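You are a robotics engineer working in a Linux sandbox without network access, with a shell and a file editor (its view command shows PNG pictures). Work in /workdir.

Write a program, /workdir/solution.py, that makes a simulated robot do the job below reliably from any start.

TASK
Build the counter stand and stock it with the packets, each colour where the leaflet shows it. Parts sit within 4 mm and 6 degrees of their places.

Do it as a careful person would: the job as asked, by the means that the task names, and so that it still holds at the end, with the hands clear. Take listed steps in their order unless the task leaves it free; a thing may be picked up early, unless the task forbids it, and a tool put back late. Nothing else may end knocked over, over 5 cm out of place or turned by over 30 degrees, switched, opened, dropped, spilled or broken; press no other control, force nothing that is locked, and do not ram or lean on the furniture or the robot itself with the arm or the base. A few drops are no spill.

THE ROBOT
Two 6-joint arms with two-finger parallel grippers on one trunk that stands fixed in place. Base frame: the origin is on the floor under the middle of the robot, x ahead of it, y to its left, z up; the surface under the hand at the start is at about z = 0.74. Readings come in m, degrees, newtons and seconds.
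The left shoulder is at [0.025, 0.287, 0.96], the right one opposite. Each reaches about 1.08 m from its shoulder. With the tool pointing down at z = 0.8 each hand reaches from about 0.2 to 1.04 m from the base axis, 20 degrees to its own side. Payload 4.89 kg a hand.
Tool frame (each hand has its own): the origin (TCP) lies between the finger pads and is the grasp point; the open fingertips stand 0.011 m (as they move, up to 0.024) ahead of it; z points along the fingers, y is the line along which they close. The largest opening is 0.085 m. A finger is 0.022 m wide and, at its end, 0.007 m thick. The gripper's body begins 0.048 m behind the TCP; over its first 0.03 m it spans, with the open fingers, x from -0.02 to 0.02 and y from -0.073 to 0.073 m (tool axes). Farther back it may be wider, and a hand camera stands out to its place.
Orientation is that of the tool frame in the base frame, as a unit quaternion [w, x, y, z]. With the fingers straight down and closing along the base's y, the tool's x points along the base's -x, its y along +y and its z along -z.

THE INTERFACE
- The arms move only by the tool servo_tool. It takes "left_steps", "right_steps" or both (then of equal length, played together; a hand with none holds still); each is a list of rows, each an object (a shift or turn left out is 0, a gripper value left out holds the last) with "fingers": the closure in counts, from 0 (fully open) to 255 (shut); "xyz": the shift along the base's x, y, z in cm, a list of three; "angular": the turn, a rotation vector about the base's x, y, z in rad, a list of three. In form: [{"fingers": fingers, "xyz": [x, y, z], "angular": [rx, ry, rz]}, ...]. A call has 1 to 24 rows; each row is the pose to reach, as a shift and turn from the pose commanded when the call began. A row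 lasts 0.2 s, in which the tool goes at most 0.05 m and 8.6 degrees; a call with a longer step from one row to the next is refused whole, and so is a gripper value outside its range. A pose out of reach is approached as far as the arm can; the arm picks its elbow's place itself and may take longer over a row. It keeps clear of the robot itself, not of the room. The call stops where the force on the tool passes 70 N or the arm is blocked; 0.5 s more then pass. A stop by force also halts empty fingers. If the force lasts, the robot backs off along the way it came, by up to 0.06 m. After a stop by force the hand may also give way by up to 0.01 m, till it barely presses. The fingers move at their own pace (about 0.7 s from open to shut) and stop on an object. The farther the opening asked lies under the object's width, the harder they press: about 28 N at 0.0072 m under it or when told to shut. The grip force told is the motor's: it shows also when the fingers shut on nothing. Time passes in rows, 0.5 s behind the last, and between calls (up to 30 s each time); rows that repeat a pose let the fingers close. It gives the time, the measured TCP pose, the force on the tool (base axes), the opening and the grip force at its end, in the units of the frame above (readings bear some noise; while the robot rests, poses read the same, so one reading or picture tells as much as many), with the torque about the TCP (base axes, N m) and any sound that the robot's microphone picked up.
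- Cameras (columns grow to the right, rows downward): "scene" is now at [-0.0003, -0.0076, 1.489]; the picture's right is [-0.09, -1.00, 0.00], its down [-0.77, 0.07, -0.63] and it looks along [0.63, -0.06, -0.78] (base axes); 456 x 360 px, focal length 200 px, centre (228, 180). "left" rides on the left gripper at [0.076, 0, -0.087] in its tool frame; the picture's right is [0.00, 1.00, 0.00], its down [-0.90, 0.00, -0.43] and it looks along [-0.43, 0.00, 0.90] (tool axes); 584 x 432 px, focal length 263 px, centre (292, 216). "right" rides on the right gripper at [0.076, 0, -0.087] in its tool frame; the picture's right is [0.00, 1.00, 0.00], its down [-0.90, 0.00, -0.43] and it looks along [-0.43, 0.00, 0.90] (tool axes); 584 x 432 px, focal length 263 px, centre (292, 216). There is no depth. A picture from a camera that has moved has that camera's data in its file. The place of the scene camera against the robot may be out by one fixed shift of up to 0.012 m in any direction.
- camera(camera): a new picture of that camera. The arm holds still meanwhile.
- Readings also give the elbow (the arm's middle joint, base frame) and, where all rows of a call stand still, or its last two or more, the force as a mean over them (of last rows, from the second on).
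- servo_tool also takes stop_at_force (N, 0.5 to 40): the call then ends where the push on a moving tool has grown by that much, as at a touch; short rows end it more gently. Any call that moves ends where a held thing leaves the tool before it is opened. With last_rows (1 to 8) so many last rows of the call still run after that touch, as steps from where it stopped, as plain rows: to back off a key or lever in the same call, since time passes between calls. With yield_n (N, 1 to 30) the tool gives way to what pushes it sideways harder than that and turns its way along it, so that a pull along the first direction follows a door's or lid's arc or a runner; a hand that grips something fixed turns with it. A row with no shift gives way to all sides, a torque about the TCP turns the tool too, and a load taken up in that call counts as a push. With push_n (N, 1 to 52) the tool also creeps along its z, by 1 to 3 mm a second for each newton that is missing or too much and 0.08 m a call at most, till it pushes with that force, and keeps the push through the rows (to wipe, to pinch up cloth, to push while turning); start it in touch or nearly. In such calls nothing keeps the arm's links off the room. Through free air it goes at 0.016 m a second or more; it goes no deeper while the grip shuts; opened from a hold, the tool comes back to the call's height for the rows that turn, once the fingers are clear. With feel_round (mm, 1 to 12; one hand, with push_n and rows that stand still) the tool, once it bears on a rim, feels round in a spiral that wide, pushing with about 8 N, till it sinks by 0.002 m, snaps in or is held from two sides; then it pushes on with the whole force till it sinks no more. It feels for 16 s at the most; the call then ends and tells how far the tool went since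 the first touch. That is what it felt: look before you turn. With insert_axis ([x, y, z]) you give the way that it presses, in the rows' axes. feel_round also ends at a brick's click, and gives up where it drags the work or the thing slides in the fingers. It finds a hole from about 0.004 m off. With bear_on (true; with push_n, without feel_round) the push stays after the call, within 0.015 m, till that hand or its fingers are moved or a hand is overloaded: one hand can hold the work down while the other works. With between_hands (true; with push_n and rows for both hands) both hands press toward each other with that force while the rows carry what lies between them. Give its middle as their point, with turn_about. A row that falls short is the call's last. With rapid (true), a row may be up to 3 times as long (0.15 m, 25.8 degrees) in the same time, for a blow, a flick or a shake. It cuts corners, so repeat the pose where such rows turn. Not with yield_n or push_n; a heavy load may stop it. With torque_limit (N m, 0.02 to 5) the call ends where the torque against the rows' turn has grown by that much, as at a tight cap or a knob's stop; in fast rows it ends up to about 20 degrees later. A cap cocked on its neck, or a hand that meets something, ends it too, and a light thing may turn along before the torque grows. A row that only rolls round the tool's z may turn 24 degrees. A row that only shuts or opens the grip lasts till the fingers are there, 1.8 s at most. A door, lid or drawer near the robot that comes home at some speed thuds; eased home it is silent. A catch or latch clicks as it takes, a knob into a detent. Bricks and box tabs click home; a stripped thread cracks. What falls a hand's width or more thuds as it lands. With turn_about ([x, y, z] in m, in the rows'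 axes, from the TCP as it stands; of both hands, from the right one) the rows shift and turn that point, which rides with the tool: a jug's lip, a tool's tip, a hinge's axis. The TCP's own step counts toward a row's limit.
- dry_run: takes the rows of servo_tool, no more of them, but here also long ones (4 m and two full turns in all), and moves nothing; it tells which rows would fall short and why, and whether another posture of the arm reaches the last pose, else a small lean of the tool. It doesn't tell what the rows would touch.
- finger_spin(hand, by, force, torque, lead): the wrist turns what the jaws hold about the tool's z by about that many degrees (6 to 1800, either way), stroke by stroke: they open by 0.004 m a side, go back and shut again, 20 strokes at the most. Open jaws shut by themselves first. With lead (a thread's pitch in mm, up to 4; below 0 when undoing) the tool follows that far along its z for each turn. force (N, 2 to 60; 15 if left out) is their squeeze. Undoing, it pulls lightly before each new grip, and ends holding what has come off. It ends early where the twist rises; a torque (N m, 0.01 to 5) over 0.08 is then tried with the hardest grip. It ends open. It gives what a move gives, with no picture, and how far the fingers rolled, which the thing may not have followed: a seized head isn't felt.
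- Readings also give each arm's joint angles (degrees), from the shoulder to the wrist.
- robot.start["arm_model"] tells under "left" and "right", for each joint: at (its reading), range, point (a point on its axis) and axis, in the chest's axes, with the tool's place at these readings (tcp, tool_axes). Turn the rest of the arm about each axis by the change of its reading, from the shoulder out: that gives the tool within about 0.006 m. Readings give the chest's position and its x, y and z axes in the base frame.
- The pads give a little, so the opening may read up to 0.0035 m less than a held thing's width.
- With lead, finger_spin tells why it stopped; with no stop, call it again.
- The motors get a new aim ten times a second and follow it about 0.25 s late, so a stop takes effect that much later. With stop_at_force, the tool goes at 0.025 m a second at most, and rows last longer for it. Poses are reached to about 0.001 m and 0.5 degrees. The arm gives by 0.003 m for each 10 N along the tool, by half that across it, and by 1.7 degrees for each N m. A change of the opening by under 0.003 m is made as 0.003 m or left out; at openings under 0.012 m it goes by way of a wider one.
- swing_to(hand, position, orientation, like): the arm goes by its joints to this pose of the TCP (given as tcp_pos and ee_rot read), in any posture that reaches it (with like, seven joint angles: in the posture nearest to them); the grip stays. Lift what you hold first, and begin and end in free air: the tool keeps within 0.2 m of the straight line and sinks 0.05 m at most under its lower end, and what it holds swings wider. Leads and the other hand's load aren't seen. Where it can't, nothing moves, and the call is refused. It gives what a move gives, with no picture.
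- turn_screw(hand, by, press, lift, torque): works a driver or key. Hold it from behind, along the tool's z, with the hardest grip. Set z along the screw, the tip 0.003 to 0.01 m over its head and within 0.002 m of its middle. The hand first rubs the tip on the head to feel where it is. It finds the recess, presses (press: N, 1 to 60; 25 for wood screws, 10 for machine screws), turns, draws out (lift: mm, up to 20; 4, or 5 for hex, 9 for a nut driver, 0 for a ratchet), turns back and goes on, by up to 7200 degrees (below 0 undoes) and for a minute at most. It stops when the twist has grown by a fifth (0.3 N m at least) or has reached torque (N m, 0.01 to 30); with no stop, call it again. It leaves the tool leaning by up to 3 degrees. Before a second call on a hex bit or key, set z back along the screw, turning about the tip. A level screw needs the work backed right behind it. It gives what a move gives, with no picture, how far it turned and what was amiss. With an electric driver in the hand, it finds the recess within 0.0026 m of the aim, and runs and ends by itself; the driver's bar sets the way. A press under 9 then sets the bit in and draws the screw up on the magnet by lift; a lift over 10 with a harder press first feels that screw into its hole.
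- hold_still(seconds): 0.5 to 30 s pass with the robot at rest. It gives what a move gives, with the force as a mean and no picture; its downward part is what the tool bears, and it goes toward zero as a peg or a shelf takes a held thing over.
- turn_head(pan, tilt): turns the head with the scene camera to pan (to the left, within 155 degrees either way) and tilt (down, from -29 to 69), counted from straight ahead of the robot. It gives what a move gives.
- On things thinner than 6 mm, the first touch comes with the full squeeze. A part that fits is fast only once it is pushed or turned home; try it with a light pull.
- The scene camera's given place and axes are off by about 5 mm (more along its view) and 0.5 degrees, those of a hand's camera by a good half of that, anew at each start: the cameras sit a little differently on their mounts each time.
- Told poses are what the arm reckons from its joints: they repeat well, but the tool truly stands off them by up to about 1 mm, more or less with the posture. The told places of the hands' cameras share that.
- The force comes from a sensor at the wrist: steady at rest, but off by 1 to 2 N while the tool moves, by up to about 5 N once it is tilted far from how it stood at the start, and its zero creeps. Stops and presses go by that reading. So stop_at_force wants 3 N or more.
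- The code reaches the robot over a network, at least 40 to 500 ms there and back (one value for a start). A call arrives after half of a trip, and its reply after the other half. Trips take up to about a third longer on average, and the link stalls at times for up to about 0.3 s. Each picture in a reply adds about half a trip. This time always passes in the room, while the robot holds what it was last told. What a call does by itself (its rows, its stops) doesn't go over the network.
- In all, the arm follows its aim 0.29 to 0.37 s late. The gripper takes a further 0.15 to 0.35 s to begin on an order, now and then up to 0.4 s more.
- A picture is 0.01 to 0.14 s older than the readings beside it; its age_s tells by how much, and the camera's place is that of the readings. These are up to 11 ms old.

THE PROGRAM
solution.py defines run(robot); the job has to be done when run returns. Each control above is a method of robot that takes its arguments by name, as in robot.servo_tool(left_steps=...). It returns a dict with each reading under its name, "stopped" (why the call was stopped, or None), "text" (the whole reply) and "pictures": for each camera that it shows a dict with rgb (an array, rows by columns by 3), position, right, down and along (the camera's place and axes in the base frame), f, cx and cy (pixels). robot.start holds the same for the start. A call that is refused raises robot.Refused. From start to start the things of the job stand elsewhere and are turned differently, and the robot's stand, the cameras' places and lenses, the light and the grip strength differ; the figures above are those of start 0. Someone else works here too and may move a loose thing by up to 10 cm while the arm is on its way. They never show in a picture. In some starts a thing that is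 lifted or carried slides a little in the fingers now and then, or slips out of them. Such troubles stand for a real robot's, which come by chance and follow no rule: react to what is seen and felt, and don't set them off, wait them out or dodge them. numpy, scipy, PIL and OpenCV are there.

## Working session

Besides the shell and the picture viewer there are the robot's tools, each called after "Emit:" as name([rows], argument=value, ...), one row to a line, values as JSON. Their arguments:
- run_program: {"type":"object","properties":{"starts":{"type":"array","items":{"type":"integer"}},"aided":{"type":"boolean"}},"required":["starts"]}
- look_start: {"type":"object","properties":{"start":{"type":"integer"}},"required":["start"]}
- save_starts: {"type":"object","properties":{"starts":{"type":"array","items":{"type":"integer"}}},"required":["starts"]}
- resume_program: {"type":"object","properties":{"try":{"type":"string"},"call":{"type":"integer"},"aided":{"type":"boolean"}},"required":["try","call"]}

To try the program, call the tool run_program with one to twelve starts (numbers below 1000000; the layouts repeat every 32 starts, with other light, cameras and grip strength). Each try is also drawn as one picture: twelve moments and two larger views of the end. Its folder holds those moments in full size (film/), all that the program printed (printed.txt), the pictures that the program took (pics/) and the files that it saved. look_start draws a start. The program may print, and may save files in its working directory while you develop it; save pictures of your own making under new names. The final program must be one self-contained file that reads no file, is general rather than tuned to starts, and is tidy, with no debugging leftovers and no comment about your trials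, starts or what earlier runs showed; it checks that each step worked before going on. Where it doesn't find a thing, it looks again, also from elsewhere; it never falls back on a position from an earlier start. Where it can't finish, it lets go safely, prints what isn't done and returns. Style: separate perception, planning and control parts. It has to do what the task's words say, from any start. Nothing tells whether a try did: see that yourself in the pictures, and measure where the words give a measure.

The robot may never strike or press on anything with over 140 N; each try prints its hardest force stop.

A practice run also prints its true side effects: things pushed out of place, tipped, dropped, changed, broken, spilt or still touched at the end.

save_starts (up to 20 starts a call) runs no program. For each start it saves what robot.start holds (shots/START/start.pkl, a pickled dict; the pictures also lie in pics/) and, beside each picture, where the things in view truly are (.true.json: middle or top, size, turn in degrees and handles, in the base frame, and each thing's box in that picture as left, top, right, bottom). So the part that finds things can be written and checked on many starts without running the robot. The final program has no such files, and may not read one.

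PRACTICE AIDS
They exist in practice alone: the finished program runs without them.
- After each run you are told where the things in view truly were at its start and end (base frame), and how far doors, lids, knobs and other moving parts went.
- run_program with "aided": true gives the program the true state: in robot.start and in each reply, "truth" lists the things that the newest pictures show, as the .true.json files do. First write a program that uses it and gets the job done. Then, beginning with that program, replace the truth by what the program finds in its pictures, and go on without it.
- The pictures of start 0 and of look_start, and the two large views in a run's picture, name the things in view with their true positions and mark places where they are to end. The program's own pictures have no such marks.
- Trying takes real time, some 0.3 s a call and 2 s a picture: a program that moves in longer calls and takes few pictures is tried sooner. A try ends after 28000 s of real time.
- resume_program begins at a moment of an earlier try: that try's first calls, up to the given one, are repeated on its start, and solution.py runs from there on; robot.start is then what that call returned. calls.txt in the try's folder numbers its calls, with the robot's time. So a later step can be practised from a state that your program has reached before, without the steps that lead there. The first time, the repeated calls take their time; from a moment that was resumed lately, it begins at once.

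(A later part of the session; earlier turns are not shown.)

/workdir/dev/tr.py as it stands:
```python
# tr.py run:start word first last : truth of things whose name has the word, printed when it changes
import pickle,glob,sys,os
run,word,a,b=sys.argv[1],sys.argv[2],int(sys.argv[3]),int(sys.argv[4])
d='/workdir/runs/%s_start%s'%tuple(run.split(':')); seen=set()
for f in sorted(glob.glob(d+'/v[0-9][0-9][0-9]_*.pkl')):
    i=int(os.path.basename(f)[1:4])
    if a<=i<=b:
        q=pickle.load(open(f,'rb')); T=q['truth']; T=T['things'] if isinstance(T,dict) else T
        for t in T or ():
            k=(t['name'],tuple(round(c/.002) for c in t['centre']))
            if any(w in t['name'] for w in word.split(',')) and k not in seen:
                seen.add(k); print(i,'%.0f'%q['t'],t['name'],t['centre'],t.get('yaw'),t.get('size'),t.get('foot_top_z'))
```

```bash
cd /workdir/runs/030_start113; ls; ls film; cat printed.txt; awk '$1+0>520 && $1+0<740' log.txt | cut -c1-230 | head -150
```

```text
calls.txt
film
film.png
log.txt
pics
printed.txt
solution.py
v000_left.pkl
v001_right.pkl
v002_right.pkl
v003_right.pkl
v004_left.pkl
v005_left.pkl
v006_left.pkl
v007_left.pkl
v008_right.pkl
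v009_right.pkl
v010_right.pkl
v011_left.pkl
v012_left.pkl
v013_left.pkl
v014_left.pkl
v015_left.pkl
v016_right.pkl
v017_left.pkl
v018_right.pkl
v019_left.pkl
v020_right.pkl
v021_left.pkl
v022_left.pkl
v023_left.pkl
v024_left.pkl
v025_left.pkl
v026_right.pkl
v027_left.pkl
v028_right.pkl
v029_left.pkl
v030_right.pkl
v031_left.pkl
v032_left.pkl
v033_left.pkl
v034_left.pkl
v035_left.pkl
v036_right.pkl
v037_left.pkl
v038_right.pkl
v039_left.pkl
v040_right.pkl
v041_left.pkl
v042_left.pkl
v043_left.pkl
v044_left.pkl
v045_left.pkl
v046_right.pkl
v047_left.pkl
v048_right.pkl
v049_left.pkl
v050_right.pkl
v051_left.pkl
v052_left.pkl
v053_left.pkl
v054_left.pkl
v055_left.pkl
v056_left.pkl
v057_left.pkl
v058_left.pkl
v059_left.pkl
v060_left.pkl
v061_left.pkl
v062_left.pkl
v063_left.pkl
v064_right.pkl
v065_right.pkl
v066_left.pkl
v067_left.pkl
v068_left.pkl
v069_left.pkl
v070_left.pkl
v071_left.pkl
v072_right.pkl
v073_left.pkl
v074_right.pkl
v075_left.pkl
v076_right.pkl
v077_left.pkl
v078_right.pkl
v079_left.pkl
v080_left.pkl
v081_left.pkl
v082_right.pkl
v083_right.pkl
v084_right.pkl
v085_left.pkl
v086_right.pkl
v087_left.pkl
v088_right.pkl
v089_left.pkl
v090_left.pkl
v091_left.pkl
v092_left.pkl
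v093_left.pkl
v094_left.pkl
v095_left.pkl
v096_left.pkl
v097_left.pkl
v098_left.pkl
v099_left.pkl
v100_left.pkl
v101_left.pkl
v102_left.pkl
v103_right.pkl
v104_right.pkl
v105_left.pkl
v106_left.pkl
v107_left.pkl
v108_right.pkl
v109_right.pkl
v110_right.pkl
v111_left.pkl
v112_right.pkl
v113_left.pkl
v114_right.pkl
v115_left.pkl
v116_right.pkl
v117_left.pkl
v118_right.pkl
v119_left.pkl
v120_right.pkl
v121_left.pkl
v122_right.pkl
v123_left.pkl
v124_left.pkl
v125_left.pkl
v126_left.pkl
v127_left.pkl
v128_left.pkl
v129_left.pkl
v130_left.pkl
v131_left.pkl
v132_left.pkl
v133_right.pkl
v134_left.pkl
v135_left.pkl
v136_right.pkl
v137_left.pkl
v138_right.pkl
v139_left.pkl
v140_left.pkl
v141_right.pkl
v142_right.pkl
v143_right.pkl
v144_right.pkl
v145_right.pkl
v146_right.pkl
v147_right.pkl
v148_right.pkl
v149_left.pkl
v150_left.pkl
v151_left.pkl
v152_left.pkl
v153_left.pkl
v154_left.pkl
v155_right.pkl
v156_left.pkl
v157_right.pkl
v158_right.pkl
v159_right.pkl
v160_right.pkl
v161_left.pkl
v162_left.pkl
v163_left.pkl
v164_right.pkl
v165_left.pkl
v166_right.pkl
v167_left.pkl
v168_left.pkl
v169_right.pkl
v170_left.pkl
v171_left.pkl
v172_right.pkl
v173_left.pkl
v174_right.pkl
v175_left.pkl
v176_left.pkl
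v177_left.pkl
v178_right.pkl
v179_right.pkl
v180_right.pkl
v181_right.pkl
v182_right.pkl
v183_right.pkl
v184_right.pkl
v185_right.pkl
v186_right.pkl
v187_left.pkl
v188_right.pkl
v189_right.pkl
v190_right.pkl
v191_left.pkl
v192_left.pkl
v193_left.pkl
v194_left.pkl
v195_right.pkl
v196_right.pkl
v197_right.pkl
v198_right.pkl
v199_right.pkl
v200_right.pkl
v201_right.pkl
v202_right.pkl
v203_right.pkl
v204_right.pkl
v205_right.pkl
v206_right.pkl
v207_right.pkl
v208_right.pkl
v209_right.pkl
v210_left.pkl
v211_right.pkl
v212_right.pkl
v213_right.pkl
v214_left.pkl
v215_left.pkl
v216_left.pkl
v217_left.pkl
v218_right.pkl
v219_right.pkl
v220_right.pkl
v221_right.pkl
v222_right.pkl
v223_right.pkl
v224_right.pkl
v225_right.pkl
v226_left.pkl
v227_left.pkl
v228_right.pkl
v229_right.pkl
v230_right.pkl
v231_right.pkl
v232_right.pkl
v233_right.pkl
v234_left.pkl
v235_right.pkl
v236_right.pkl
v237_right.pkl
v238_left.pkl
v239_left.pkl
v240_left.pkl
v241_left.pkl
v242_right.pkl
v243_right.pkl
v244_right.pkl
v245_right.pkl
v246_right.pkl
v247_right.pkl
v248_right.pkl
v249_right.pkl
v250_right.pkl
v251_right.pkl
v252_right.pkl
v253_right.pkl
v254_left.pkl
v255_right.pkl
v256_right.pkl
v257_right.pkl
v258_left.pkl
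v259_left.pkl
v260_left.pkl
v261_left.pkl
v262_right.pkl
v263_right.pkl
v264_right.pkl
v265_right.pkl
v266_right.pkl
v267_right.pkl
v268_right.pkl
v269_right.pkl
v270_right.pkl
v271_right.pkl
v272_right.pkl
v273_left.pkl
v274_left.pkl
v275_right.pkl
v276_right.pkl
v277_right.pkl
v278_right.pkl
v279_right.pkl
v280_right.pkl
v281_left.pkl
v282_right.pkl
v283_right.pkl
v284_right.pkl
v285_left.pkl
v286_left.pkl
v287_left.pkl
v288_left.pkl
v289_right.pkl
v290_right.pkl
v291_right.pkl
v292_right.pkl
v293_right.pkl
v294_right.pkl
v295_left.pkl
v296_right.pkl
v297_right.pkl
v298_right.pkl
v299_left.pkl
v300_left.pkl
v301_left.pkl
v302_left.pkl
v303_right.pkl
v304_right.pkl
v305_right.pkl
v306_right.pkl
v307_right.pkl
v308_right.pkl
v309_right.pkl
v310_right.pkl
v311_right.pkl
v312_left.pkl
v313_right.pkl
v314_right.pkl
v315_right.pkl
v316_left.pkl
v317_left.pkl
v318_left.pkl
v319_left.pkl
v320_right.pkl
v321_right.pkl
v322_right.pkl
v323_right.pkl
v324_right.pkl
v325_right.pkl
v326_right.pkl
v327_right.pkl
v328_left.pkl
v329_left.pkl
v330_right.pkl
v331_right.pkl
v332_right.pkl
v333_right.pkl
v334_right.pkl
v335_right.pkl
v336_left.pkl
v337_right.pkl
v338_right.pkl
v339_right.pkl
v340_left.pkl
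v341_left.pkl
v342_left.pkl
v343_left.pkl
v344_right.pkl
v345_right.pkl
v346_right.pkl
v347_right.pkl
v348_right.pkl
v349_right.pkl
v350_right.pkl
v351_right.pkl
v352_right.pkl
v353_left.pkl
v354_right.pkl
v355_right.pkl
v356_right.pkl
v357_left.pkl
v358_left.pkl
v359_left.pkl
v360_left.pkl
v361_right.pkl
v362_right.pkl
v363_right.pkl
v364_right.pkl
v365_right.pkl
v366_right.pkl
v367_right.pkl
v368_right.pkl
v369_right.pkl
v370_left.pkl
v371_left.pkl
v372_left.pkl
v373_left.pkl
v374_right.pkl
v375_right.pkl
v376_right.pkl
v377_left.pkl
v378_left.pkl
v379_left.pkl
v380_left.pkl
v381_right.pkl
v382_right.pkl
v383_right.pkl
v384_right.pkl
v385_right.pkl
v386_left.pkl
v387_left.pkl
v388_right.pkl
v389_right.pkl
00_0s.png
01_76s.png
02_119s.png
03_194s.png
04_306s.png
05_433s.png
06_665s.png
07_867s.png
08_1068s.png
09_1319s.png
10_1545s.png
11_1856s.png
300 right post: the post slipped out of the left hand
505 left post: the post slipped out of the left hand
631 left post: the post has slid too far in the fingers
731 left post: the base is not where it was
920 left post: the post has slid too far in the fingers
1027 left post: it missed its seat
1132 right side: the post was not found
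1327 right side: the post was not found
1856 Not done: right side, left side, lower shelf, upper shelf, right post, left post, header, packets
 520.8 #267   L 13 f 0  (809.5 162.0 999.7 yaw -74.9 lean 18.0) d [-0.01  0.03 -0.03] F [-0.8  0.1 -0.4] w 84.8 g 0.0
 520.8 #268    view 96 left
 523.7 #269   L 9 f 0  (803.7 87.4 1016.6 yaw -29.9 lean 3.1) d [ 0.22  0.08 -0.41] F [-0.3  0.1 -0.3] w 84.8 g 0.0
 523.7 #270    view 97 left
 523.7 #270 IDENTIFY post  
 523.7 #270    find post [94, 95, 96, 97] 0.8s [('(882.3 148.9 737.2 yaw 162.1 lean 87.0)', np.float64(0.71)), ('(874.6 168.4 742.9 yaw -15.4 lean 86.6)', np.float64(0.75)), ('(878.6 154.9 737.1 yaw 30.1 lean 79.4)', np.float64(0.
 523.7 #270 EXAMINE post
 530.2 #271   L 14 f 0  (845.8 36.4 892.9 yaw 44.8 lean 21.1) d [-0.08 -0.29 -0.04] F [-0.2 -1.   0.7] w 84.8 g 0.0
 530.2 #272    view 98 left
 534.7 #273   L 16 f 0  (846.5 118.1 892.8 yaw -44.8 lean 20.8) d [ 0.62 -0.34 -0.14] F [-0.6 -0.7  0.3] w 84.8 g 0.1
 534.7 #274    view 99 left
 537.6 #275   L 9 f 0  (877.7 77.9 903.2 yaw 0.1 lean 3.3) d [-0.86  0.34 -0.19] F [-0.4  0.1  0. ] w 84.8 g 0.0
 537.6 #276    view 100 left
 537.6 #276    wide [98, 99, 100] 1.4s post  (879.7 148.2 739.4 yaw 163.0 lean 86.7) by [ 3.29 -1.07  0.68  0.57 -0.78  0.  ] seen 225 m 0.68
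 537.6 #276    fit [98, 99, 100] 0.0s
 537.6 #276        post  (890.6 17.7 744.7 yaw -16.9 lean 86.8) by [-1.84 -1.6   0.91 -0.03  0.11  0.  ] seen 230 m 0.58
 537.6 #276    fit [98, 99, 100] 0.0s
 537.6 #276        post  (878.3 150.5 741.4 yaw 162.9 lean 86.3) by [ 1.89 -1.5   0.76  0.33  0.24 -0.  ] seen 252 m 0.65
 537.6 #276    fit [98, 99, 100] 0.0s
 537.6 #276        post  (877.0 150.2 745.4 yaw 4.0 lean 86.4) by [-1.29 -0.01  0.18  0.04 -0.18  0.  ] seen 275 m 0.64
 537.6 #276 REVIEW
 537.6 #276 CHECK_STAND
 537.6 #276 PARK right
 540.5 #277   R 2 f None  (439.8 -409.7 1039.6 yaw 0.2 lean 0.3) d [-0.2  0.3 -0.4] F [0.7 0.4 0. ] w 22.4 g 0.1
 543.0 #278   L 9 f 0  (650.3 58.9 981.3 yaw -44.9 lean 27.9) d [-0.25  0.13 -0.43] F [-0.7 -0.9  0.1] w 84.8 g 0.1
 543.0 #279    view 101 left
 545.9 #280   L 10 f 0  (719.8 -14.7 1010.4 yaw 0.0 lean 2.1) d [ 0.05  0.15 -0.41] F [-0.7  0.3 -0.3] w 84.8 g 0.0
 545.9 #281    view 102 left
 545.9 #281 PARK left
 550.8 #282   L 19 f None  (440.2 560.5 1040.8 yaw -0.2 lean 0.2) d [0.2 0.5 0.8] F [-0.5 -0.2 -0.3] w 84.8 g 0.1
 554.0 #283   R 12 f 0  (651.1 -87.5 981.7 yaw 44.9 lean 27.9) d [ 0.55  0.96 -0.03] F [ 1.1 -0.2 -0.3] w 85.1 g 0.1
 554.0 #284    view 103 right
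 556.9 #285   R 10 f 0  (719.6 -14.9 1010.5 yaw 0.0 lean 2.1) d [-0.15 -0.05 -0.31] F [ 0.2  0.2 -0.4] w 85.1 g 0.1
 556.9 #286    view 104 right
 556.9 #286    fit [101, 102, 103, 104] 0.6s
 556.9 #286        base  (715.1 -15.1 740.5 yaw -0.4 lean 0.1) by [ 1.07 -0.43  0.29 -0.07 -0.18  0.01] seen 1689 m 0.86
 556.9 #286        post  (119.8 -85.5 10.8 yaw -150.0 lean 0.2) by [-0.06  0.06 -0.43 -0.26 -0.22 -0.  ] seen 196 m 0.91
 556.9 #286    STAND right side 265/0.88 [1.2, -0.0, 0.3, 0.1, -0.7, 0.2]; left side 284/0.89 [0.2, 0.5, 0.6, 0.6, -0.5, -0.3]; lower shelf 2166/0.96 [-0.2, -0.1, 0.4, 0.0, 0.3, 0.0]; upper shelf 2279/0.90 [-0.0, -0.5, 0.3, -0.0, 
 556.9 #286 FILL left post
 556.9 #286 GRIP_SERVES left post
 556.9 #286 FETCH left post
 556.9 #286 EXAMINE post
 556.9 #286 PARK right
 561.5 #287   R 15 f None  (439.6 -410.1 1040.4 yaw 0.1 lean 0.5) d [-0.4 -0.1  0.4] F [ 0.5  0.3 -0.4] w 85.1 g 0.1
 566.2 #288   L 20 f 0  (841.1 37.5 900.4 yaw 45.0 lean 21.1) d [-0.05 -0.45 -0.24] F [-0.4 -0.8  0.8] w 84.8 g 0.0
 566.2 #289    view 105 left
 570.4 #290   L 16 f 0  (841.5 119.9 901.5 yaw -45.1 lean 20.9) d [0.35 0.2  0.86] F [-1.  -0.5  0.1] w 84.8 g 0.1
 570.4 #291    view 106 left
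 573.5 #292   L 11 f 0  (874.1 76.6 910.6 yaw 15.3 lean 3.1) d [-0.   -0.11 -0.49] F [-0.7 -0.1  0.2] w 84.8 g 0.2
 573.5 #293    view 107 left
 573.5 #293    wide [105, 106, 107] 1.5s post  (878.2 148.8 742.2 yaw 4.4 lean 87.2) by [ 1.03 -3.3   1.24  0.84  0.43 -0.  ] seen 273 m 0.68
 573.5 #293    fit [105, 106, 107] 0.0s
 573.5 #293        post  (888.5 19.1 747.8 yaw -175.6 lean 87.3) by [0.28 0.71 1.7  0.1  0.03 0.  ] seen 261 m 0.64
 573.5 #293    fit [105, 106, 107] 0.0s
 573.5 #293        post  (877.8 150.0 742.5 yaw 4.3 lean 87.0) by [-0.24  0.38  0.77 -0.19 -0.08  0.  ] seen 272 m 0.71
 573.5 #293    fit [105, 106, 107] 0.0s
 573.5 #293        post  (877.0 148.3 745.4 yaw 5.6 lean 90.0) by [-0.93 -0.    1.78 -0.04  1.27  0.  ] seen 273 m 0.60
 573.5 #293 TAKE 
 573.5 #293 PARK left
 580.3 #294   L 20 f None  (439.8 559.6 1040.0 yaw -0.1 lean 0.0) d [-0.2 -0.4  0. ] F [-0.3 -0.1 -0.1] w 84.8 g 0.0
 584.3 #295   R 12 f 147  (734.6 -112.6 928.6 yaw -54.5 lean 24.3) d [ 0.66 -1.16  0.99] F [ 0.6 -1.7 -1.7] w 36.0 g 0.0
 587.2 #296   R 11 f 147  (887.6 43.7 794.3 yaw -84.4 lean 34.8) d [ 0.35 -0.52  0.37] F [ 0.8 -2.  -2.1] w 36.0 g 0.1
 587.2 #297    view 108 right
 587.2 #297    fit [108] 0.0s
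 587.2 #297        post  (877.6 147.7 745.4 yaw 5.1 lean 90.0) by [ 0.53 -0.01  0.65  0.02 -0.52  0.  ] seen 89 m 0.79
 589.5 #298   R 2 f None  (886.7 43.7 793.8 yaw -84.9 lean 35.4) d [-0.19  0.17 -0.1 ] F [ 1.  -1.8 -2.2] w 36.0 g 0.2
 591.6 #299   R 7 f None {'stop_at_force': 5} (886.9 43.9 767.3 yaw -84.7 lean 34.8) d [0.01 0.37 0.64] F [ 1.3 -1.6  0.6] M [0.39, 0.05, 0.07] w 36.0 g 0.2
 594.4 #300   R 1 f 255  (887.5 42.9 769.6 yaw -84.6 lean 34.8) d [ 0.61 -0.63  2.94] F [ 1.2 -3.2  3.7] w 11.9 g 35.1 heard: thud
 596.3 #301   R 6 f None  (886.9 43.7 805.9 yaw -84.7 lean 34.8) d [ 0.01  0.17 -0.76] F [ 0.6 -2.1 -2.6] w 11.9 g 34.7
 596.3 #301 LINE_UP  
 596.3 #302    view 109 right
 596.3 #302    wide [109] 0.6s post right (26.1 -1.0 104.8 yaw -89.9 lean 19.9) by [ -1.01 -49.65  23.13 -35.06  -0.24   0.06] seen 50 m 0.52
 596.3 #302    fit [109] 0.1s
 596.3 #302        post right (26.2 -1.7 104.7 yaw -90.0 lean 17.8) by [-0.69  0.15 -0.   -2.13  0.55 -0.  ] seen 59 m 0.49
 596.3 #302        base  (715.7 -16.2 740.6 yaw -0.3 lean 0.1) by [ 0.63 -1.07  0.02  0.04  0.12  0.1 ] seen 138 m 0.60
 596.3 #302        post  (119.8 -85.5 10.8 yaw -150.0 lean 0.2) by [0. 0. 0. 0. 0. 0.] seen 0 m 0.00
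 596.3 #302 WITHDRAW right
 598.9 #303   R 5 f None  (886.9 43.9 836.2 yaw -84.7 lean 34.8) d [ 0.01  0.3  -0.16] F [ 0.8 -1.9 -2.7] w 11.9 g 34.6
 598.9 #303 GOAL_FOR 
 598.9 #303 CAN_SET 
 598.9 #303 HALTING_HEIGHT  
 602.4 #304   R 13 f None  (810.6 23.8 1011.8 yaw -48.2 lean 16.6) d [-0.07 -0.17  0.51] F [ 0.8 -0.7 -1.4] w 11.9 g 34.3
 605.5 #305   R 12 f None  (828.8 69.0 988.7 yaw -0.6 lean 17.8) d [-0.03 -0.23 -0.17] F [ 0.2  0.7 -0.2] w 11.9 g 35.2
 606.6 #306   R 2 f None  (828.7 68.9 988.9 yaw -0.6 lean 17.8) d [-0.13 -0.33  0.03] F [0.5 0.6 0.3] w 11.9 g 34.7
 610.8 #307   L 17 f 0  (836.2 197.0 938.7 yaw -89.8 lean 47.7) d [ 0.39 -0.45  0.21] F [-1.3  1.1 -1.7] w 84.8 g 0.0
 610.8 #308    view 110 right
 610.8 #309    view 111 left
 610.8 #309    wide [110, 111] 1.1s post right (82.1 -1.2 85.7 yaw -89.6 lean 55.3) by [-1.18 59.02  1.05 37.48 -0.92 -0.18] seen 156 m 0.45
 610.8 #309    fit [110, 111] 0.3s
 610.8 #309        post right (82.5 -1.8 85.1 yaw -89.7 lean 55.7) by [-0.59  0.66  0.    0.45  0.17  0.  ] seen 156 m 0.46
 610.8 #309        base  (715.3 -15.0 740.8 yaw -0.4 lean 0.0) by [-0.36  1.12  0.22 -0.06 -0.03 -0.11] seen 607 m 0.56
 610.8 #309        side  (24.4 -117.0 1.9 yaw 0.2 lean 0.7) by [ 0.19  0.04  0.01 -0.31  0.03  0.01] seen 47 m 0.26
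 610.8 #309        post  (119.8 -85.6 10.9 yaw -150.0 lean 1.1) by [ 0.06  0.1   0.1  -1.08  0.24 -0.  ] seen 133 m 0.47
 610.8 #309 GOAL_FOR 
 610.8 #309 CAN_SET 
 617.8 #310   R 22 f None  (812.5 72.5 907.7 yaw 0.1 lean 55.7) d [ 0.76 -0.08  0.32] F [0.  2.  0.5] w 11.9 g 34.8
 617.8 #311    view 112 right
 617.8 #312    view 113 left
 617.8 #312    wide [112, 113] 1.2s post right (106.6 -0.6 78.0 yaw -89.6 lean 65.6) by [ -0.64  19.46 -15.87   9.84  -0.57  -0.06] seen 122 m 0.52
 617.8 #312    fit [112, 113] 0.3s
 617.8 #312        post right (106.4 -1.0 78.3 yaw -89.7 lean 65.6) by [-0.34 -0.38 -0.    0.01  0.06  0.  ] seen 124 m 0.50
 617.8 #312        base  (715.3 -15.2 740.5 yaw -0.3 lean 0.0) by [-0.09 -0.15 -0.27  0.02 -0.05  0.07] seen 491 m 0.52
 617.8 #312        side  (24.4 -117.0 1.9 yaw 0.2 lean 0.7) by [ 0.    0.   -0.   -0.01  0.    0.  ] seen 36 m 0.06
 617.8 #312        post  (119.8 -85.6 10.9 yaw -150.0 lean 1.2) by [-0.    0.    0.   -0.07 -0.13 -0.  ] seen 16 m 0.62
 617.8 #312 GOAL_FOR 
 617.8 #312 CAN_SET 
 621.3 #313   R 4 f None  (807.7 71.4 920.5 yaw 0.1 lean 65.4) d [-0.27  0.09  0.08] F [0. 2. 0.] w 11.9 g 35.0
 621.3 #314    view 114 right
 621.3 #315    view 115 left
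 621.3 #315    wide [114, 115] 1.4s post right (107.1 -0.9 76.9 yaw -89.6 lean 66.5) by [-0.86  1.58 -0.    0.91 -0.67  0.  ] seen 136 m 0.35
 621.3 #315    fit [114, 115] 0.3s
 621.3 #315        post right (107.0 -1.3 77.1 yaw -89.6 lean 66.7) by [-0.42 -0.22  0.    0.16  0.08  0.  ] seen 135 m 0.37
 621.3 #315        base  (715.2 -15.4 740.6 yaw -0.4 lean 0.1) by [-0.   -0.25  0.06  0.03 -0.   -0.05] seen 496 m 0.56
 621.3 #315        side  (24.4 -117.0 1.9 yaw 0.2 lean 0.7) by [ 0.  0. -0. -0.  0.  0.] seen 36 m 0.06
 621.3 #315        post  (119.9 -85.6 10.9 yaw -150.0 lean 1.5) by [-0.05  0.03 -0.   -0.2  -0.37  0.  ] seen 28 m 0.39
 621.3 #315 GOAL_FOR 
 621.3 #315 CAN_SET 
 624.5 #316   R 2 f None  (807.6 71.5 920.1 yaw 0.3 lean 66.4) d [0.61 0.11 0.08] F [ 0.2  2.1 -0.4] w 11.9 g 35.4
 624.5 #317    view 116 right
 624.5 #318    view 117 left
 624.5 #318    wide [116, 117] 1.3s post right (107.7 -0.8 75.3 yaw -89.6 lean 67.6) by [-0.78  1.94 -0.    0.93 -0.63  0.  ] seen 136 m 0.35
 624.5 #318    fit [116, 117] 0.3s
 624.5 #318        post right (107.7 -1.2 75.4 yaw -89.6 lean 67.8) by [-0.45 -0.1   0.    0.2   0.02  0.  ] seen 136 m 0.36
 624.5 #318        base  (715.1 -15.4 740.5 yaw -0.5 lean 0.1) by [-0.13  0.02 -0.08  0.01 -0.   -0.05] seen 495 m 0.57
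 624.5 #318        side  (24.4 -117.0 1.9 yaw 0.2 lean 0.7) by [-0. -0.  0.  0. -0. -0.] seen 36 m 0.06
 624.5 #318        post  (119.9 -85.6 10.9 yaw -150.0 lean 1.5) by [0. 0. 0. 0. 0. 0.] seen 0 m 0.00
 624.5 #318 GOAL_FOR 
 624.5 #318 CAN_SET 
 627.6 #319   R 2 f None  (806.2 71.3 919.2 yaw -0.3 lean 67.9) d [-0.05  0.03 -0.21] F [-0.2  2.  -0.1] w 11.9 g 34.8
 627.6 #320    view 118 right
 627.6 #321    view 119 left
 627.6 #321    wide [118, 119] 1.4s post right (108.7 -0.8 73.1 yaw -89.6 lean 68.9) by [-0.76  2.5   0.    1.12 -0.55  0.  ] seen 138 m 0.36
 627.6 #321    fit [118, 119] 0.3s
 627.6 #321        post right (108.7 -1.2 73.1 yaw -89.7 lean 69.2) by [-0.43  0.03  0.    0.29  0.1  -0.  ] seen 136 m 0.36
 627.6 #321        base  (715.0 -15.6 740.7 yaw -0.5 lean 0.1) by [-0.09 -0.16  0.23  0.02 -0.01 -0.02] seen 497 m 0.57
 627.6 #321        side  (24.4 -117.0 1.9 yaw 0.2 lean 0.7) by [ 0.  0. -0. -0.  0.  0.] seen 36 m 0.06
 627.6 #321        post  (119.9 -85.6 10.9 yaw -150.0 lean 1.9) by [-0.05  0.03  0.   -0.26 -0.48 -0.  ] seen 28 m 0.68
 627.6 #321 GOAL_FOR 
 627.6 #321 CAN_SET 
 630.7 #322   R 2 f None  (804.9 70.6 919.0 yaw -0.6 lean 69.1) d [-0.65 -0.06 -0.  ] F [-0.2  2.   0. ] w 11.9 g 34.9
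 630.7 #323    view 120 right
 630.7 #324    view 121 left
 630.7 #324    wide [120, 121] 1.4s post right (109.3 -0.7 71.5 yaw -89.6 lean 69.3) by [-0.75  1.68  0.    0.04 -0.51  0.  ] seen 133 m 0.33
 630.7 #324    fit [120, 121] 0.3s
 630.7 #324        post right (113.2 -1.2 61.3 yaw -89.8 lean 75.6) by [-0.47 10.95 -0.    6.36  0.19  0.  ] seen 137 m 0.43
 630.7 #324        base  (714.9 -15.4 740.7 yaw -0.5 lean 0.1) by [-0.17  0.12  0.01 -0.01 -0.   -0.04] seen 493 m 0.53
 630.7 #324        side  (24.4 -117.0 1.9 yaw 0.2 lean 0.7) by [-0. -0.  0.  0. -0. -0.] seen 36 m 0.06
 630.7 #324        post  (119.8 -85.6 10.9 yaw -150.0 lean 1.3) by [ 0.08 -0.05 -0.    0.41  0.75  0.  ] seen 28 m 0.64
 630.7 #324 GOAL_FOR 
 630.7 #324 CAN_SET 
```

```bash
cd /workdir/runs/030_start113; awk '$1+0>630 && $1+0<735' log.txt | grep -v -E 'view|GOAL_FOR|CAN_SET|   side|  fit ' | cut -c1-200 | head -90
```

```text
 630.7 #322   R 2 f None  (804.9 70.6 919.0 yaw -0.6 lean 69.1) d [-0.65 -0.06 -0.  ] F [-0.2  2.   0. ] w 11.9 g 34.9
 630.7 #324    wide [120, 121] 1.4s post right (109.3 -0.7 71.5 yaw -89.6 lean 69.3) by [-0.75  1.68  0.    0.04 -0.51  0.  ] seen 133 m 0.33
 630.7 #324        post right (113.2 -1.2 61.3 yaw -89.8 lean 75.6) by [-0.47 10.95 -0.    6.36  0.19  0.  ] seen 137 m 0.43
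 630.7 #324        base  (714.9 -15.4 740.7 yaw -0.5 lean 0.1) by [-0.17  0.12  0.01 -0.01 -0.   -0.04] seen 493 m 0.53
 630.7 #324        post  (119.8 -85.6 10.9 yaw -150.0 lean 1.3) by [ 0.08 -0.05 -0.    0.41  0.75  0.  ] seen 28 m 0.64
 630.7 #324   !! goal_for Setback('the post has slid too far in the fingers')
 630.7 #324   !! line_up Setback('the post has slid too far in the fingers')
 630.7 #324   !! fill Setback('the post has slid too far in the fingers')
 630.7 #324 PRINT left post: the post has slid too far in the fingers
 630.7 #324 RECOVER
 630.7 #324 PARK left
 636.9 #325   L 17 f None  (440.0 559.5 1039.8 yaw -0.0 lean 0.3) d [ 0.  -0.5 -0.2] F [ 0.  -0.3 -0.2] w 84.8 g 0.0
 636.9 #325 WITHDRAW right
 639.5 #326   R 9 f None  (805.3 70.9 989.2 yaw -0.4 lean 69.1) d [0.01 0.27 0.2 ] F [-0.3  1.9 -0.6] w 11.9 g 34.5
 639.5 #326 FILL left post
 639.5 #326 GRIP_SERVES left post
 639.5 #326 SET_DOWN 
 639.5 #326 LINE_UP  
 639.5 #327    wide [122] 0.7s post right (34.8 -1.2 87.6 yaw -90.0 lean 21.2) by [ -1.21 -30.62  25.83 -33.85   0.12  -0.03] seen 47 m 0.60
 639.5 #327        post right (36.5 -1.8 87.0 yaw -90.1 lean 18.1) by [-0.59  1.89 -0.   -3.04  0.46  0.  ] seen 51 m 0.61
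 639.5 #327        base  (714.9 -15.4 740.7 yaw -0.5 lean 0.1) by [0. 0. 0. 0. 0. 0.] seen 0 m 0.00
 639.5 #327        post  (119.8 -85.6 10.9 yaw -150.0 lean 1.3) by [0. 0. 0. 0. 0. 0.] seen 0 m 0.00
 639.5 #327 WITHDRAW right
 639.5 #327   !! goal_for Setback('the post has slid too far in the fingers')
 639.5 #327   !! line_up Setback('the post has slid too far in the fingers')
 639.5 #327   !! set_down Setback('the post has slid too far in the fingers')
 639.5 #327 WITHDRAW right
 645.8 #328   R 23 f None {'stop_at_force': 4} (805.2 70.9 920.2 yaw -0.4 lean 69.1) d [-0.1   0.16  0.12] F [-0.1  2.1 -0.1] M [-0.1, -0.03, -0.23] w 11.9 g 34.6
 650.9 #329   R 22 f None {'stop_at_force': 4} (805.4 71.1 854.6 yaw -0.4 lean 69.2) d [0.1  0.36 0.52] F [0.  2.2 0.6] M [-0.11, -0.08, -0.24] w 11.6 g 34.4 the right forearm leant on something, up t
 652.1 #330   R 22 f None {'stop_at_force': 4} (806.3 71.6 853.9 yaw -0.6 lean 69.4) d [ 1.    0.86 65.82] F [1.2 2.4 1.1] M [-0.06, -0.19, -0.13] w 11.6 g 34.3 the right forearm leant on something, u
 653.6 #331   R 1 f 147  (805.4 71.5 854.0 yaw -0.4 lean 69.4) d [-0.9 -0.1  0.1] F [0.7 3.1 2.3] w 36.3 g 0.0
 655.9 #332   R 8 f None  (805.4 71.1 963.3 yaw -0.4 lean 69.2) d [-0.9  -0.9  -0.26] F [-0.2  2.2 -0.1] w 36.3 g 0.0 the right forearm leant on something, up to 4 N
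 655.9 #332 FETCH left post
 655.9 #332 SEEK post
 655.9 #332 PARK right
 660.5 #333   R 18 f None  (439.6 -409.9 1040.1 yaw 0.3 lean 0.3) d [-0.4  0.1  0.1] F [ 0.8  0.5 -0.4] w 36.3 g 0.0
 665.3 #334   L 20 f 0  (808.9 15.4 1012.4 yaw 75.0 lean 8.0) d [ 0.09 -0.6  -0.61] F [-0.2  0.1 -0.2] w 84.8 g 0.1
 668.7 #336   L 12 f 0  (790.0 92.4 1006.3 yaw 0.5 lean 14.1) d [-0.32  0.41  0.78] F [-0.6 -0.5  0.1] w 84.8 g 0.1
 671.6 #337   L 11 f 0  (775.8 152.9 1000.3 yaw -60.0 lean 18.3) d [ 0.32 -0.14  0.57] F [-0.3 -0.4 -0.2] w 84.8 g 0.0
 673.6 #339   L 5 f 0  (819.5 84.1 1019.3 yaw -75.0 lean 1.8) d [-0.   -0.33  0.1 ] F [0.  0.1 0.2] w 84.8 g 0.0
 678.2 #341   L 18 f 0  (839.2 79.1 953.0 yaw 30.1 lean 7.2) d [ 0.34 -0.04  0.39] F [-0.5  0.3 -0.6] w 84.8 g 0.1
 678.2 #342 IDENTIFY post  
 678.2 #342    find post [123, 124, 125, 126] 0.6s [('(993.5 63.3 756.3 yaw 92.0 lean 80.7)', np.float64(0.81)), ('(838.5 38.7 731.6 yaw -113.4 lean 79.3)', np.float64(0.75))] guesses [0.92, 0.83, 0.7
 678.2 #342 EXAMINE post
 682.2 #343   L 6 f 0  (882.3 11.3 904.4 yaw 44.9 lean 20.7) d [-0.63  0.3   0.02] F [-0.3 -0.9  0.9] w 84.8 g 0.1
 686.4 #345   L 16 f 0  (882.9 92.7 904.2 yaw -44.8 lean 21.2) d [-0.03 -0.04 -0.18] F [-0.3 -0.8 -0.1] w 84.8 g 0.1
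 689.8 #347   L 12 f 0  (905.7 96.2 876.9 yaw 30.3 lean 12.7) d [ 0.07 -0.3  -0.52] F [-0.6 -0.1 -0.1] w 84.8 g 0.1
 692.7 #348   L 11 f 0  (924.3 99.5 855.8 yaw 90.1 lean 16.9) d [ 0.49 -0.02 -0.08] F [-0.3  0.3 -0.3] w 84.8 g 0.1
 692.7 #349    wide [127, 128, 129] 1.5s post  (993.2 64.8 765.1 yaw 91.9 lean 81.1) by [-1.57  0.02  0.   -0.49 -0.04  0.  ] seen 271 m 0.71
 692.7 #349        post  (863.7 43.8 739.4 yaw -88.2 lean 81.0) by [-0.42  5.1  -1.64  0.13  0.16 -0.  ] seen 260 m 0.72
 692.7 #349        post  (991.3 64.6 764.9 yaw 92.0 lean 80.9) by [-0.07  0.15 -0.    0.22  0.07  0.  ] seen 271 m 0.73
 692.7 #349        post  (991.3 64.6 764.9 yaw 99.2 lean 80.9) by [-0.01 -0.    0.   -0.   -0.    0.  ] seen 271 m 0.73
 692.7 #349 RELAY post left post
 692.7 #349 TAKE 
 700.9 #350   L 17 f 147  (810.8 127.4 888.7 yaw 15.0 lean 18.5) d [ 0.24 -0.    0.55] F [-0.1  1.  -1.2] w 36.3 g 0.1
 704.9 #351   L 16 f 147  (839.2 94.4 887.6 yaw -104.0 lean 10.1) d [ 0.14  0.23 -0.55] F [-0.1  0.3  0.2] w 36.3 g 0.1
 708.8 #352   L 16 f 147  (910.2 51.3 813.2 yaw -170.6 lean 9.0) d [-0.09 -0.14  0.05] F [-0.2 -0.5  0.3] w 36.3 g 0.0
 708.8 #353        post  (991.3 64.6 764.9 yaw 99.2 lean 80.9) by [-0.04 -0.   -0.    0.02 -0.01  0.  ] seen 87 m 0.78
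 710.2 #354   L 2 f None  (910.3 51.4 813.5 yaw -171.1 lean 9.1) d [ 0.02 -0.09  0.38] F [-0.5 -0.7  0.4] w 36.3 g 0.1
 712.9 #355   L 10 f None {'stop_at_force': 5} (910.5 51.5 771.4 yaw -170.6 lean 9.0) d [0.22 0.   0.17] F [-0.1 -0.7  0.6] M [0.11, 0.0, 0.02] w 36.3 g 0.0
 714.4 #356   L 1 f 255  (910.5 51.4 771.5 yaw -170.6 lean 9.0) d [ 0.22 -0.1   0.27] F [-0.2 -0.8  0.7] w 11.6 g 35.8
 716.4 #357   L 6 f None  (910.3 51.4 811.0 yaw -170.6 lean 9.0) d [ 0.02 -0.1  -0.23] F [-0.2 -0.5  0.2] w 11.6 g 36.2
 716.4 #357 SET_DOWN 
 716.4 #357 LINE_UP  
 716.4 #358    wide [131] 0.6s post left (80.0 0.1 20.2 yaw 90.1 lean 89.9) by [ 0.05 -1.05 -0.01  0.11 -0.12 -0.  ] seen 53 m 0.77
 716.4 #358        post left (80.0 0.1 20.4 yaw 90.1 lean 89.9) by [ 0.01 -0.1  -0.01 -0.06 -0.02  0.  ] seen 53 m 0.77
 716.4 #358        base  (715.7 -15.0 740.4 yaw -0.4 lean 0.1) by [ 0.82  0.47 -0.35  0.01  0.03  0.12] seen 29 m 0.59
 716.4 #358        post  (119.8 -85.6 10.9 yaw -150.0 lean 1.3) by [0. 0. 0. 0. 0. 0.] seen 0 m 0.00
 716.4 #358 WITHDRAW left
 716.4 #358 HALTING_HEIGHT  
 720.5 #359   L 12 f None  (638.6 3.6 932.9 yaw -149.8 lean 3.7) d [ 0.02 -0.08  0.08] F [ 0.2 -0.4  0.4] w 11.6 g 36.2
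 723.4 #360   L 11 f None  (447.2 -30.0 807.9 yaw -135.0 lean 0.3) d [ 0.09 -0.01  0.08] F [-0.2 -0.1 -0.2] w 11.6 g 36.0
 724.5 #361   L 2 f None  (447.3 -30.1 806.7 yaw -135.0 lean 0.3) d [ 0.19 -0.11 -0.12] F [-0.2 -0.1  0. ] w 11.6 g 35.6
 727.7 #362   R 12 f 0  (488.2 -238.0 964.8 yaw 72.8 lean 25.0) d [-0.92  0.22 -0.23] F [ 0.8 -1.4 -1.8] w 85.1 g 0.1
 730.6 #363   R 11 f 0  (528.5 -101.0 904.8 yaw 135.0 lean 37.9) d [-0.07 -0.3  -0.16] F [ 0.6 -2.1 -2.5] w 85.1 g 0.0
 730.6 #365    wide [132, 133] 1.1s post left (80.0 0.0 19.5 yaw 90.3 lean 90.2) by [ 0.04  0.83 -0.   -0.22 -0.26  0.  ] seen 122 m 0.73
 730.6 #365        post left (80.0 0.1 20.1 yaw 90.3 lean 90.1) by [ 0.02 -0.59 -0.    0.04 -0.04  0.  ] seen 122 m 0.73
 730.6 #365        base  (716.8 -15.5 740.5 yaw -0.1 lean 0.1) by [ 1.11 -0.48  0.17 -0.02 -0.04  0.31] seen 376 m 0.37
 730.6 #365        post  (119.8 -85.6 10.9 yaw -150.0 lean 1.3) by [0. 0. 0. 0. 0. 0.] seen 0 m 0.00
 730.6 #365   !! line_up Setback('the base is not where it was')
 730.6 #365   !! set_down Setback('the base is not where it was')
 730.6 #365   !! relay Setback('the base is not where it was')
 730.6 #365   !! fetch Setback('the base is not where it was')
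 730.6 #365   !! fill Setback('the base is not where it was')
 730.6 #365 PRINT left post: the base is not where it was
 730.6 #365 RECOVER
 730.6 #365 PARK right
```

```bash
cd /workdir/dev; cat devlib.py | cut -c1-200 | head -70; python3 tr.py 030:113 post,base 107 135 | cut -c1-200
```

```text
import pickle,glob,sys,os,json,time
_src=''.join(open(f).read() for f in sorted(glob.glob('/workdir/dev/p[0-9]_*.py')))
open('/tmp/allsrc.py','w').write(_src)
exec(compile(_src,'/tmp/allsrc.py','exec'))
np.set_printoptions(precision=2,suppress=True,linewidth=170)
M0=shift(0.0763,0,-0.0866); M0[:3,:3]=Rotation.from_matrix([[0,-0.90264,-0.4304],[1,0,0],[0,-0.4304,0.90264]]).as_matrix()
def mmdeg(T):
    v=untwist(T); return np.r_[v[:3]*1000,np.degrees(v[3:])]
def oldview(f,cam):
    d=pickle.load(open(f,'rb')); v=View(cam,d); return View(cam,d,v.told@inverse(MOUNT),0.0852)
def draw(view,bodies,sc=2.0,rot=True,crop=None,mask=True):
    im=np.clip(view.image,0,255).astype(np.uint8)[:,:,::-1].copy()
    if mask:
        c,_=cv2.findContours(view.free,cv2.RETR_LIST,cv2.CHAIN_APPROX_NONE); cv2.drawContours(im,c,-1,(255,120,0),1)
    im=cv2.resize(im,None,fx=sc,fy=sc,interpolation=cv2.INTER_CUBIC)
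    for b in bodies:
        if b.shape.tint is None: continue
        m=match_edges(b,view,bodies,2)
        if m is None: continue
        e,_=edge_errors(m,b,view); px=view.project(apply(b.pose_with(view.tools),m.points))
        for p,ee,w in zip(px,e,m.weights):
            cv2.circle(im,tuple(np.round(((p+0.5)*sc-0.5)*16).astype(int)),12,(0,255,0) if abs(ee)<1.2 and w>.15 else (255,0,255),-1,cv2.LINE_AA,4)
    if crop is not None:
        c=((view.project(np.array(crop[0]))+.5)*sc).astype(int); h=int(crop[1]*sc)
        im=cv2.copyMakeBorder(im,h,h,h,h,0)[max(c[1],0):max(c[1],0)+2*h,max(c[0],0):max(c[0],0)+2*h]
    return np.ascontiguousarray(im[::-1,::-1]) if rot else im
def sheet(ims,out='/workdir/dev/a.png',c=None):
    n=len(ims); c=c or (1 if n==1 else (2 if n<=4 else 3 if n<=9 else 4))
    h=max(i.shape[0] for i in ims); w=max(i.shape[1] for i in ims)
    M=np.zeros((h*((n+c-1)//c),w*c,3),np.uint8)
    for i,im in enumerate(ims): M[i//c*h:i//c*h+im.shape[0],i%c*w:i%c*w+im.shape[1]]=im
    cv2.imwrite(out,M)
def ortho(view,T,x0,x1,y0,y1,sc=4,grid=10):
    """picture rectified on the plane z=0 of T, mm; right=+x, up=+y"""
    xs=np.arange(x0,x1,1/sc); ys=np.arange(y1,y0,-1/sc); X,Y=np.meshgrid(xs,ys)
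    P=np.stack([X,Y,0*X],-1)*MM
    im=np.clip(view.sample(view.project(apply(T,P))),0,255).astype(np.uint8)[:,:,::-1].copy()
    for x in range(int(np.ceil(x0/grid))*grid,int(x1),grid):
        u=int((x-x0)*sc); cv2.line(im,(u,0),(u,8),(0,255,255),1)
        if x%(2*grid)==0: cv2.putText(im,str(x),(u-10,20),0,0.35,(0,255,255))
        for y in range(int(np.ceil(y0/grid))*grid,int(y1),grid): cv2.circle(im,(u,int((y1-y)*sc)),1,(255,255,0),-1)
    for y in range(int(np.ceil(y0/grid))*grid,int(y1),grid):
        if y%(2*grid)==0: cv2.putText(im,str(y),(2,int((y1-y)*sc)+4),0,0.35,(0,255,255))
    return im
def edge_report(body,views,others=(),sways=None,reach=3,minn=8):
    """3D offset of each straight model edge"""
    acc={}
    for v in views:
        m=match_edges(body,v,list(others)+[body],reach)
        if m is None: continue
        e,J=edge_errors(m,body,v); jb=J[body]
        cr=body.shape.creases
        for p,ee,j,w in zip(m.points,e,jb,m.weights):
            if w<.3: continue
            d=np.abs(cr[:,0]-p).sum(1) if len(cr) else np.array([1]); k=d.argmin()
            if d[k]>1e-7: continue
            t=cr[k,1]; ax=np.abs(t).argmax()
            if np.abs(t[ax])<0.99999: continue
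            o=[i for i in range(3) if i!=ax]
            acc.setdefault(('xyz'[o[0]],round(p[o[0]]*1000,1),'xyz'[o[1]],round(p[o[1]]*1000,1)),[]).append((j[o[0]]*MM,j[o[1]]*MM,-ee))
    for k in sorted(acc):
        A=np.array(acc[k])
        if len(A)<minn: continue
        w=np.ones(len(A))
        for it in range(6):
            N=A[:,:2].T@(A[:,:2]*w[:,None])+np.eye(2)*0.3; s=np.linalg.solve(N,A[:,:2].T@(A[:,2]*w)); w=1/(1+((A[:,:2]@s-A[:,2])/.5)**2)
        sd=np.sqrt(np.diag(np.linalg.inv(N)))*.5
        print('%s=%6.1f -> %7.2f (%.2f)  %s=%6.1f -> %7.2f (%.2f) n=%d'%(k[0],k[1],k[1]+s[0],sd[0],k[2],k[3],k[3]+s[1],sd[1],len(A)))
def loadviews(run,idx=None,cams=None):
    d=glob.glob('/workdir/runs/%03d_*'%run)[0] if isinstance(run,int) else (run if '/' in run else '/workdir/runs/%s_start%s'%tuple(run.split(':')))
107 574 stand base [0.715, -0.016, 0.761] -90.0 [0.266, 0.27, 0.042] [0.74, 0.782]
107 574 sign post [0.883, 0.082, 0.747] 5.0 [0.012, 0.012, 0.133] [0.738, 0.756]
107 574 sign post [0.834, -0.102, 0.82] 105.0 [0.012, 0.012, 0.133] [0.754, 0.887]
109 596 sign post [0.88, 0.089, 0.783] 9.0 [0.012, 0.012, 0.133] [0.774, 0.792]
110 611 sign post [0.819, 0.067, 0.938] 45.0 [0.012, 0.012, 0.133] [0.881, 0.996]
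112 618 sign post [0.836, 0.069, 0.862] 38.0 [0.012, 0.012, 0.133] [0.795, 0.929]
114 621 sign post [0.838, 0.069, 0.88] 38.0 [0.012, 0.012, 0.133] [0.813, 0.947]
116 624 sign post [0.839, 0.069, 0.88] 38.0 [0.012, 0.012, 0.133] [0.813, 0.947]
122 640 sign post [0.838, 0.068, 0.95] 38.0 [0.012, 0.012, 0.133] [0.884, 1.017]
123 665 sign post [0.944, 0.057, 0.758] 97.0 [0.012, 0.012, 0.133] [0.741, 0.775]
123 665 sign post [0.836, -0.101, 0.82] 105.0 [0.012, 0.012, 0.133] [0.754, 0.887]
131 716 sign post [0.944, 0.057, 0.797] 97.0 [0.012, 0.012, 0.133] [0.78, 0.814]
132 731 sign post [0.469, -0.007, 0.788] 135.0 [0.012, 0.012, 0.133] [0.78, 0.795]
135 751 sign post [0.944, 0.057, 0.799] 97.0 [0.012, 0.012, 0.133] [0.781, 0.816]
```

```bash
cd /workdir/dev; python3 tr.py 030:113 base,napkin 0 389 | cut -c1-200; cd /workdir/runs/030_start113; awk '$1+0>730 && $1+0<1140' log.txt | grep -E '[0-9] [A-Z_]{4,}|PRINT|!!|find|leant|heard|base' | grep -v -E 'GOAL_FOR|CAN_SET|PARK|WITHDRAW|HALTING' | cut -c1-200 | head -70
```

```text
0 2 stand base [0.714, -0.015, 0.761] -90.0 [0.266, 0.27, 0.042] [0.74, 0.782]
19 123 stand base [0.715, -0.015, 0.761] -90.0 [0.266, 0.27, 0.042] [0.74, 0.782]
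176 1046 stand base [0.407, -0.106, 0.761] -60.0 [0.266, 0.27, 0.042] [0.74, 0.782]
 730.6 #365        base  (716.8 -15.5 740.5 yaw -0.1 lean 0.1) by [ 1.11 -0.48  0.17 -0.02 -0.04  0.31] seen 376 m 0.37
 730.6 #365   !! line_up Setback('the base is not where it was')
 730.6 #365   !! set_down Setback('the base is not where it was')
 730.6 #365   !! relay Setback('the base is not where it was')
 730.6 #365   !! fetch Setback('the base is not where it was')
 730.6 #365   !! fill Setback('the base is not where it was')
 730.6 #365 PRINT left post: the base is not where it was
 730.6 #365 RECOVER
 738.3 #367 SET_DOWN 
 738.3 #367 LINE_UP  
 738.3 #368        base  (717.1 -15.7 740.1 yaw -0.1 lean 0.1) by [ 0.29 -0.22 -0.42  0.01 -0.02 -0.01] seen 52 m 0.85
 750.8 #374        base  (716.6 -15.1 740.0 yaw -0.3 lean 0.1) by [-0.45  0.64 -0.16 -0.02  0.03 -0.22] seen 347 m 0.65
 754.0 #377        base  (716.3 -15.2 740.2 yaw -0.3 lean 0.1) by [-0.29 -0.13  0.24 -0.01  0.03  0.05] seen 340 m 0.67
 763.7 #381 REVIEW
 763.7 #381 CHECK_STAND
 788.0 #392        base  (716.7 -14.8 740.7 yaw -0.1 lean 0.1) by [ 0.33  0.39  0.46  0.02 -0.04  0.16] seen 1692 m 0.87
 788.0 #392 FILL left post
 788.0 #392 SEEK base
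 804.1 #400 IDENTIFY base  
 804.1 #400 EXAMINE base
 812.0 #404    wide [147, 148] 0.1s base  (716.9 -14.9 740.4 yaw -0.1 lean 0.0) by [-0.23 -2.62  0.43  0.01  0.03 -4.08] seen 813 m 0.94
 812.0 #404        base  (716.8 -15.0 740.0 yaw -0.1 lean 0.1) by [-0.08 -0.02  0.03  0.01  0.11 -0.01] seen 813 m 0.94
 812.0 #404 GRIP_SERVES left post
 812.0 #404 FETCH left post
 812.0 #404 EXAMINE post
 832.2 #412 RELAY post left post
 832.2 #412 TAKE 
 847.7 #418 SET_DOWN 
 847.7 #418 LINE_UP  
 847.7 #419        base  (716.8 -15.0 740.0 yaw -0.1 lean 0.1) by [0. 0. 0. 0. 0. 0.] seen 0 m 0.00
 858.4 #424        base  (717.0 -15.6 740.8 yaw -0.2 lean 0.0) by [ 0.23 -0.57  0.75  0.02 -0.13 -0.07] seen 838 m 0.48
 860.5 #427        base  (717.1 -15.3 741.1 yaw -0.2 lean 0.1) by [ 0.06  0.3   0.32 -0.02 -0.11 -0.  ] seen 812 m 0.44
 869.5 #431 EXAMINE post
 883.9 #438 TAKE 
 900.9 #445 LINE_UP  
 900.9 #446        base  (717.1 -15.3 741.1 yaw -0.2 lean 0.1) by [0. 0. 0. 0. 0. 0.] seen 0 m 0.00
 913.3 #452        base  (716.4 -14.8 740.8 yaw -0.2 lean 0.1) by [-0.68  0.5  -0.31 -0.    0.04 -0.01] seen 218 m 0.80
 919.6 #455        base  (717.0 -14.7 740.3 yaw -0.2 lean 0.1) by [ 0.6   0.03 -0.48 -0.02  0.02 -0.01] seen 220 m 0.57
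 919.6 #455   !! goal_for Setback('the post has slid too far in the fingers')
 919.6 #455   !! line_up Setback('the post has slid too far in the fingers')
 919.6 #455   !! fill Setback('the post has slid too far in the fingers')
 919.6 #455 PRINT left post: the post has slid too far in the fingers
 919.6 #455 RECOVER
 928.9 #457 FILL left post
 928.9 #457 GRIP_SERVES left post
 928.9 #457 LINE_UP  
 928.9 #458        base  (716.8 -14.9 740.3 yaw -0.3 lean 0.1) by [-0.26 -0.18  0.    0.   -0.01 -0.05] seen 0 m 0.00
 937.4 #463        base  (717.5 -14.3 740.0 yaw -0.2 lean 0.1) by [ 0.78  0.59 -0.32  0.03  0.01  0.08] seen 184 m 0.90
 937.4 #463   !! goal_for Setback('the post has slid too far in the fingers')
 937.4 #463   !! line_up Setback('the post has slid too far in the fingers')
 937.4 #463   !! fill Setback('the post has slid too far in the fingers')
 937.4 #463 PRINT left post: the post has slid too far in the fingers
 937.4 #463 RECOVER
 943.5 #464 FILL left post
 943.5 #464 GRIP_SERVES left post
 943.5 #464 LINE_UP  
 943.5 #465        base  (717.3 -13.8 740.2 yaw -0.3 lean 0.1) by [-0.22  0.56  0.2  -0.06 -0.   -0.07] seen 0 m 0.00
 952.4 #470        base  (717.5 -14.7 740.2 yaw -0.1 lean 0.0) by [ 0.23 -0.97  0.05  0.04  0.04  0.22] seen 180 m 0.68
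 958.6 #473        base  (717.2 -16.0 740.7 yaw -0.1 lean 0.1) by [-0.34 -1.29  0.43 -0.03 -0.04 -0.01] seen 164 m 0.52
 961.9 #474 SET_IN  
1026.9 #515   !! set_in Setback('it missed its seat')
1026.9 #515   !! fill Setback('it missed its seat')
1026.9 #515 PRINT left post: it missed its seat
1026.9 #515 RECOVER
1032.6 #517 SET_DOWN 
1032.6 #517 LINE_UP  
1032.6 #518        base  (717.4 -16.4 740.9 yaw 0.0 lean 0.2) by [ 0.17 -0.36  0.23 -0.18  0.09  0.11] seen 56 m 0.20
1032.6 #518   !! goal_for Setback('the post has slid too far in the fingers')
1032.6 #518   !! line_up Setback('the post has slid too far in the fingers')
1032.6 #518   !! set_down Setback('the post has slid too far in the fingers')
```

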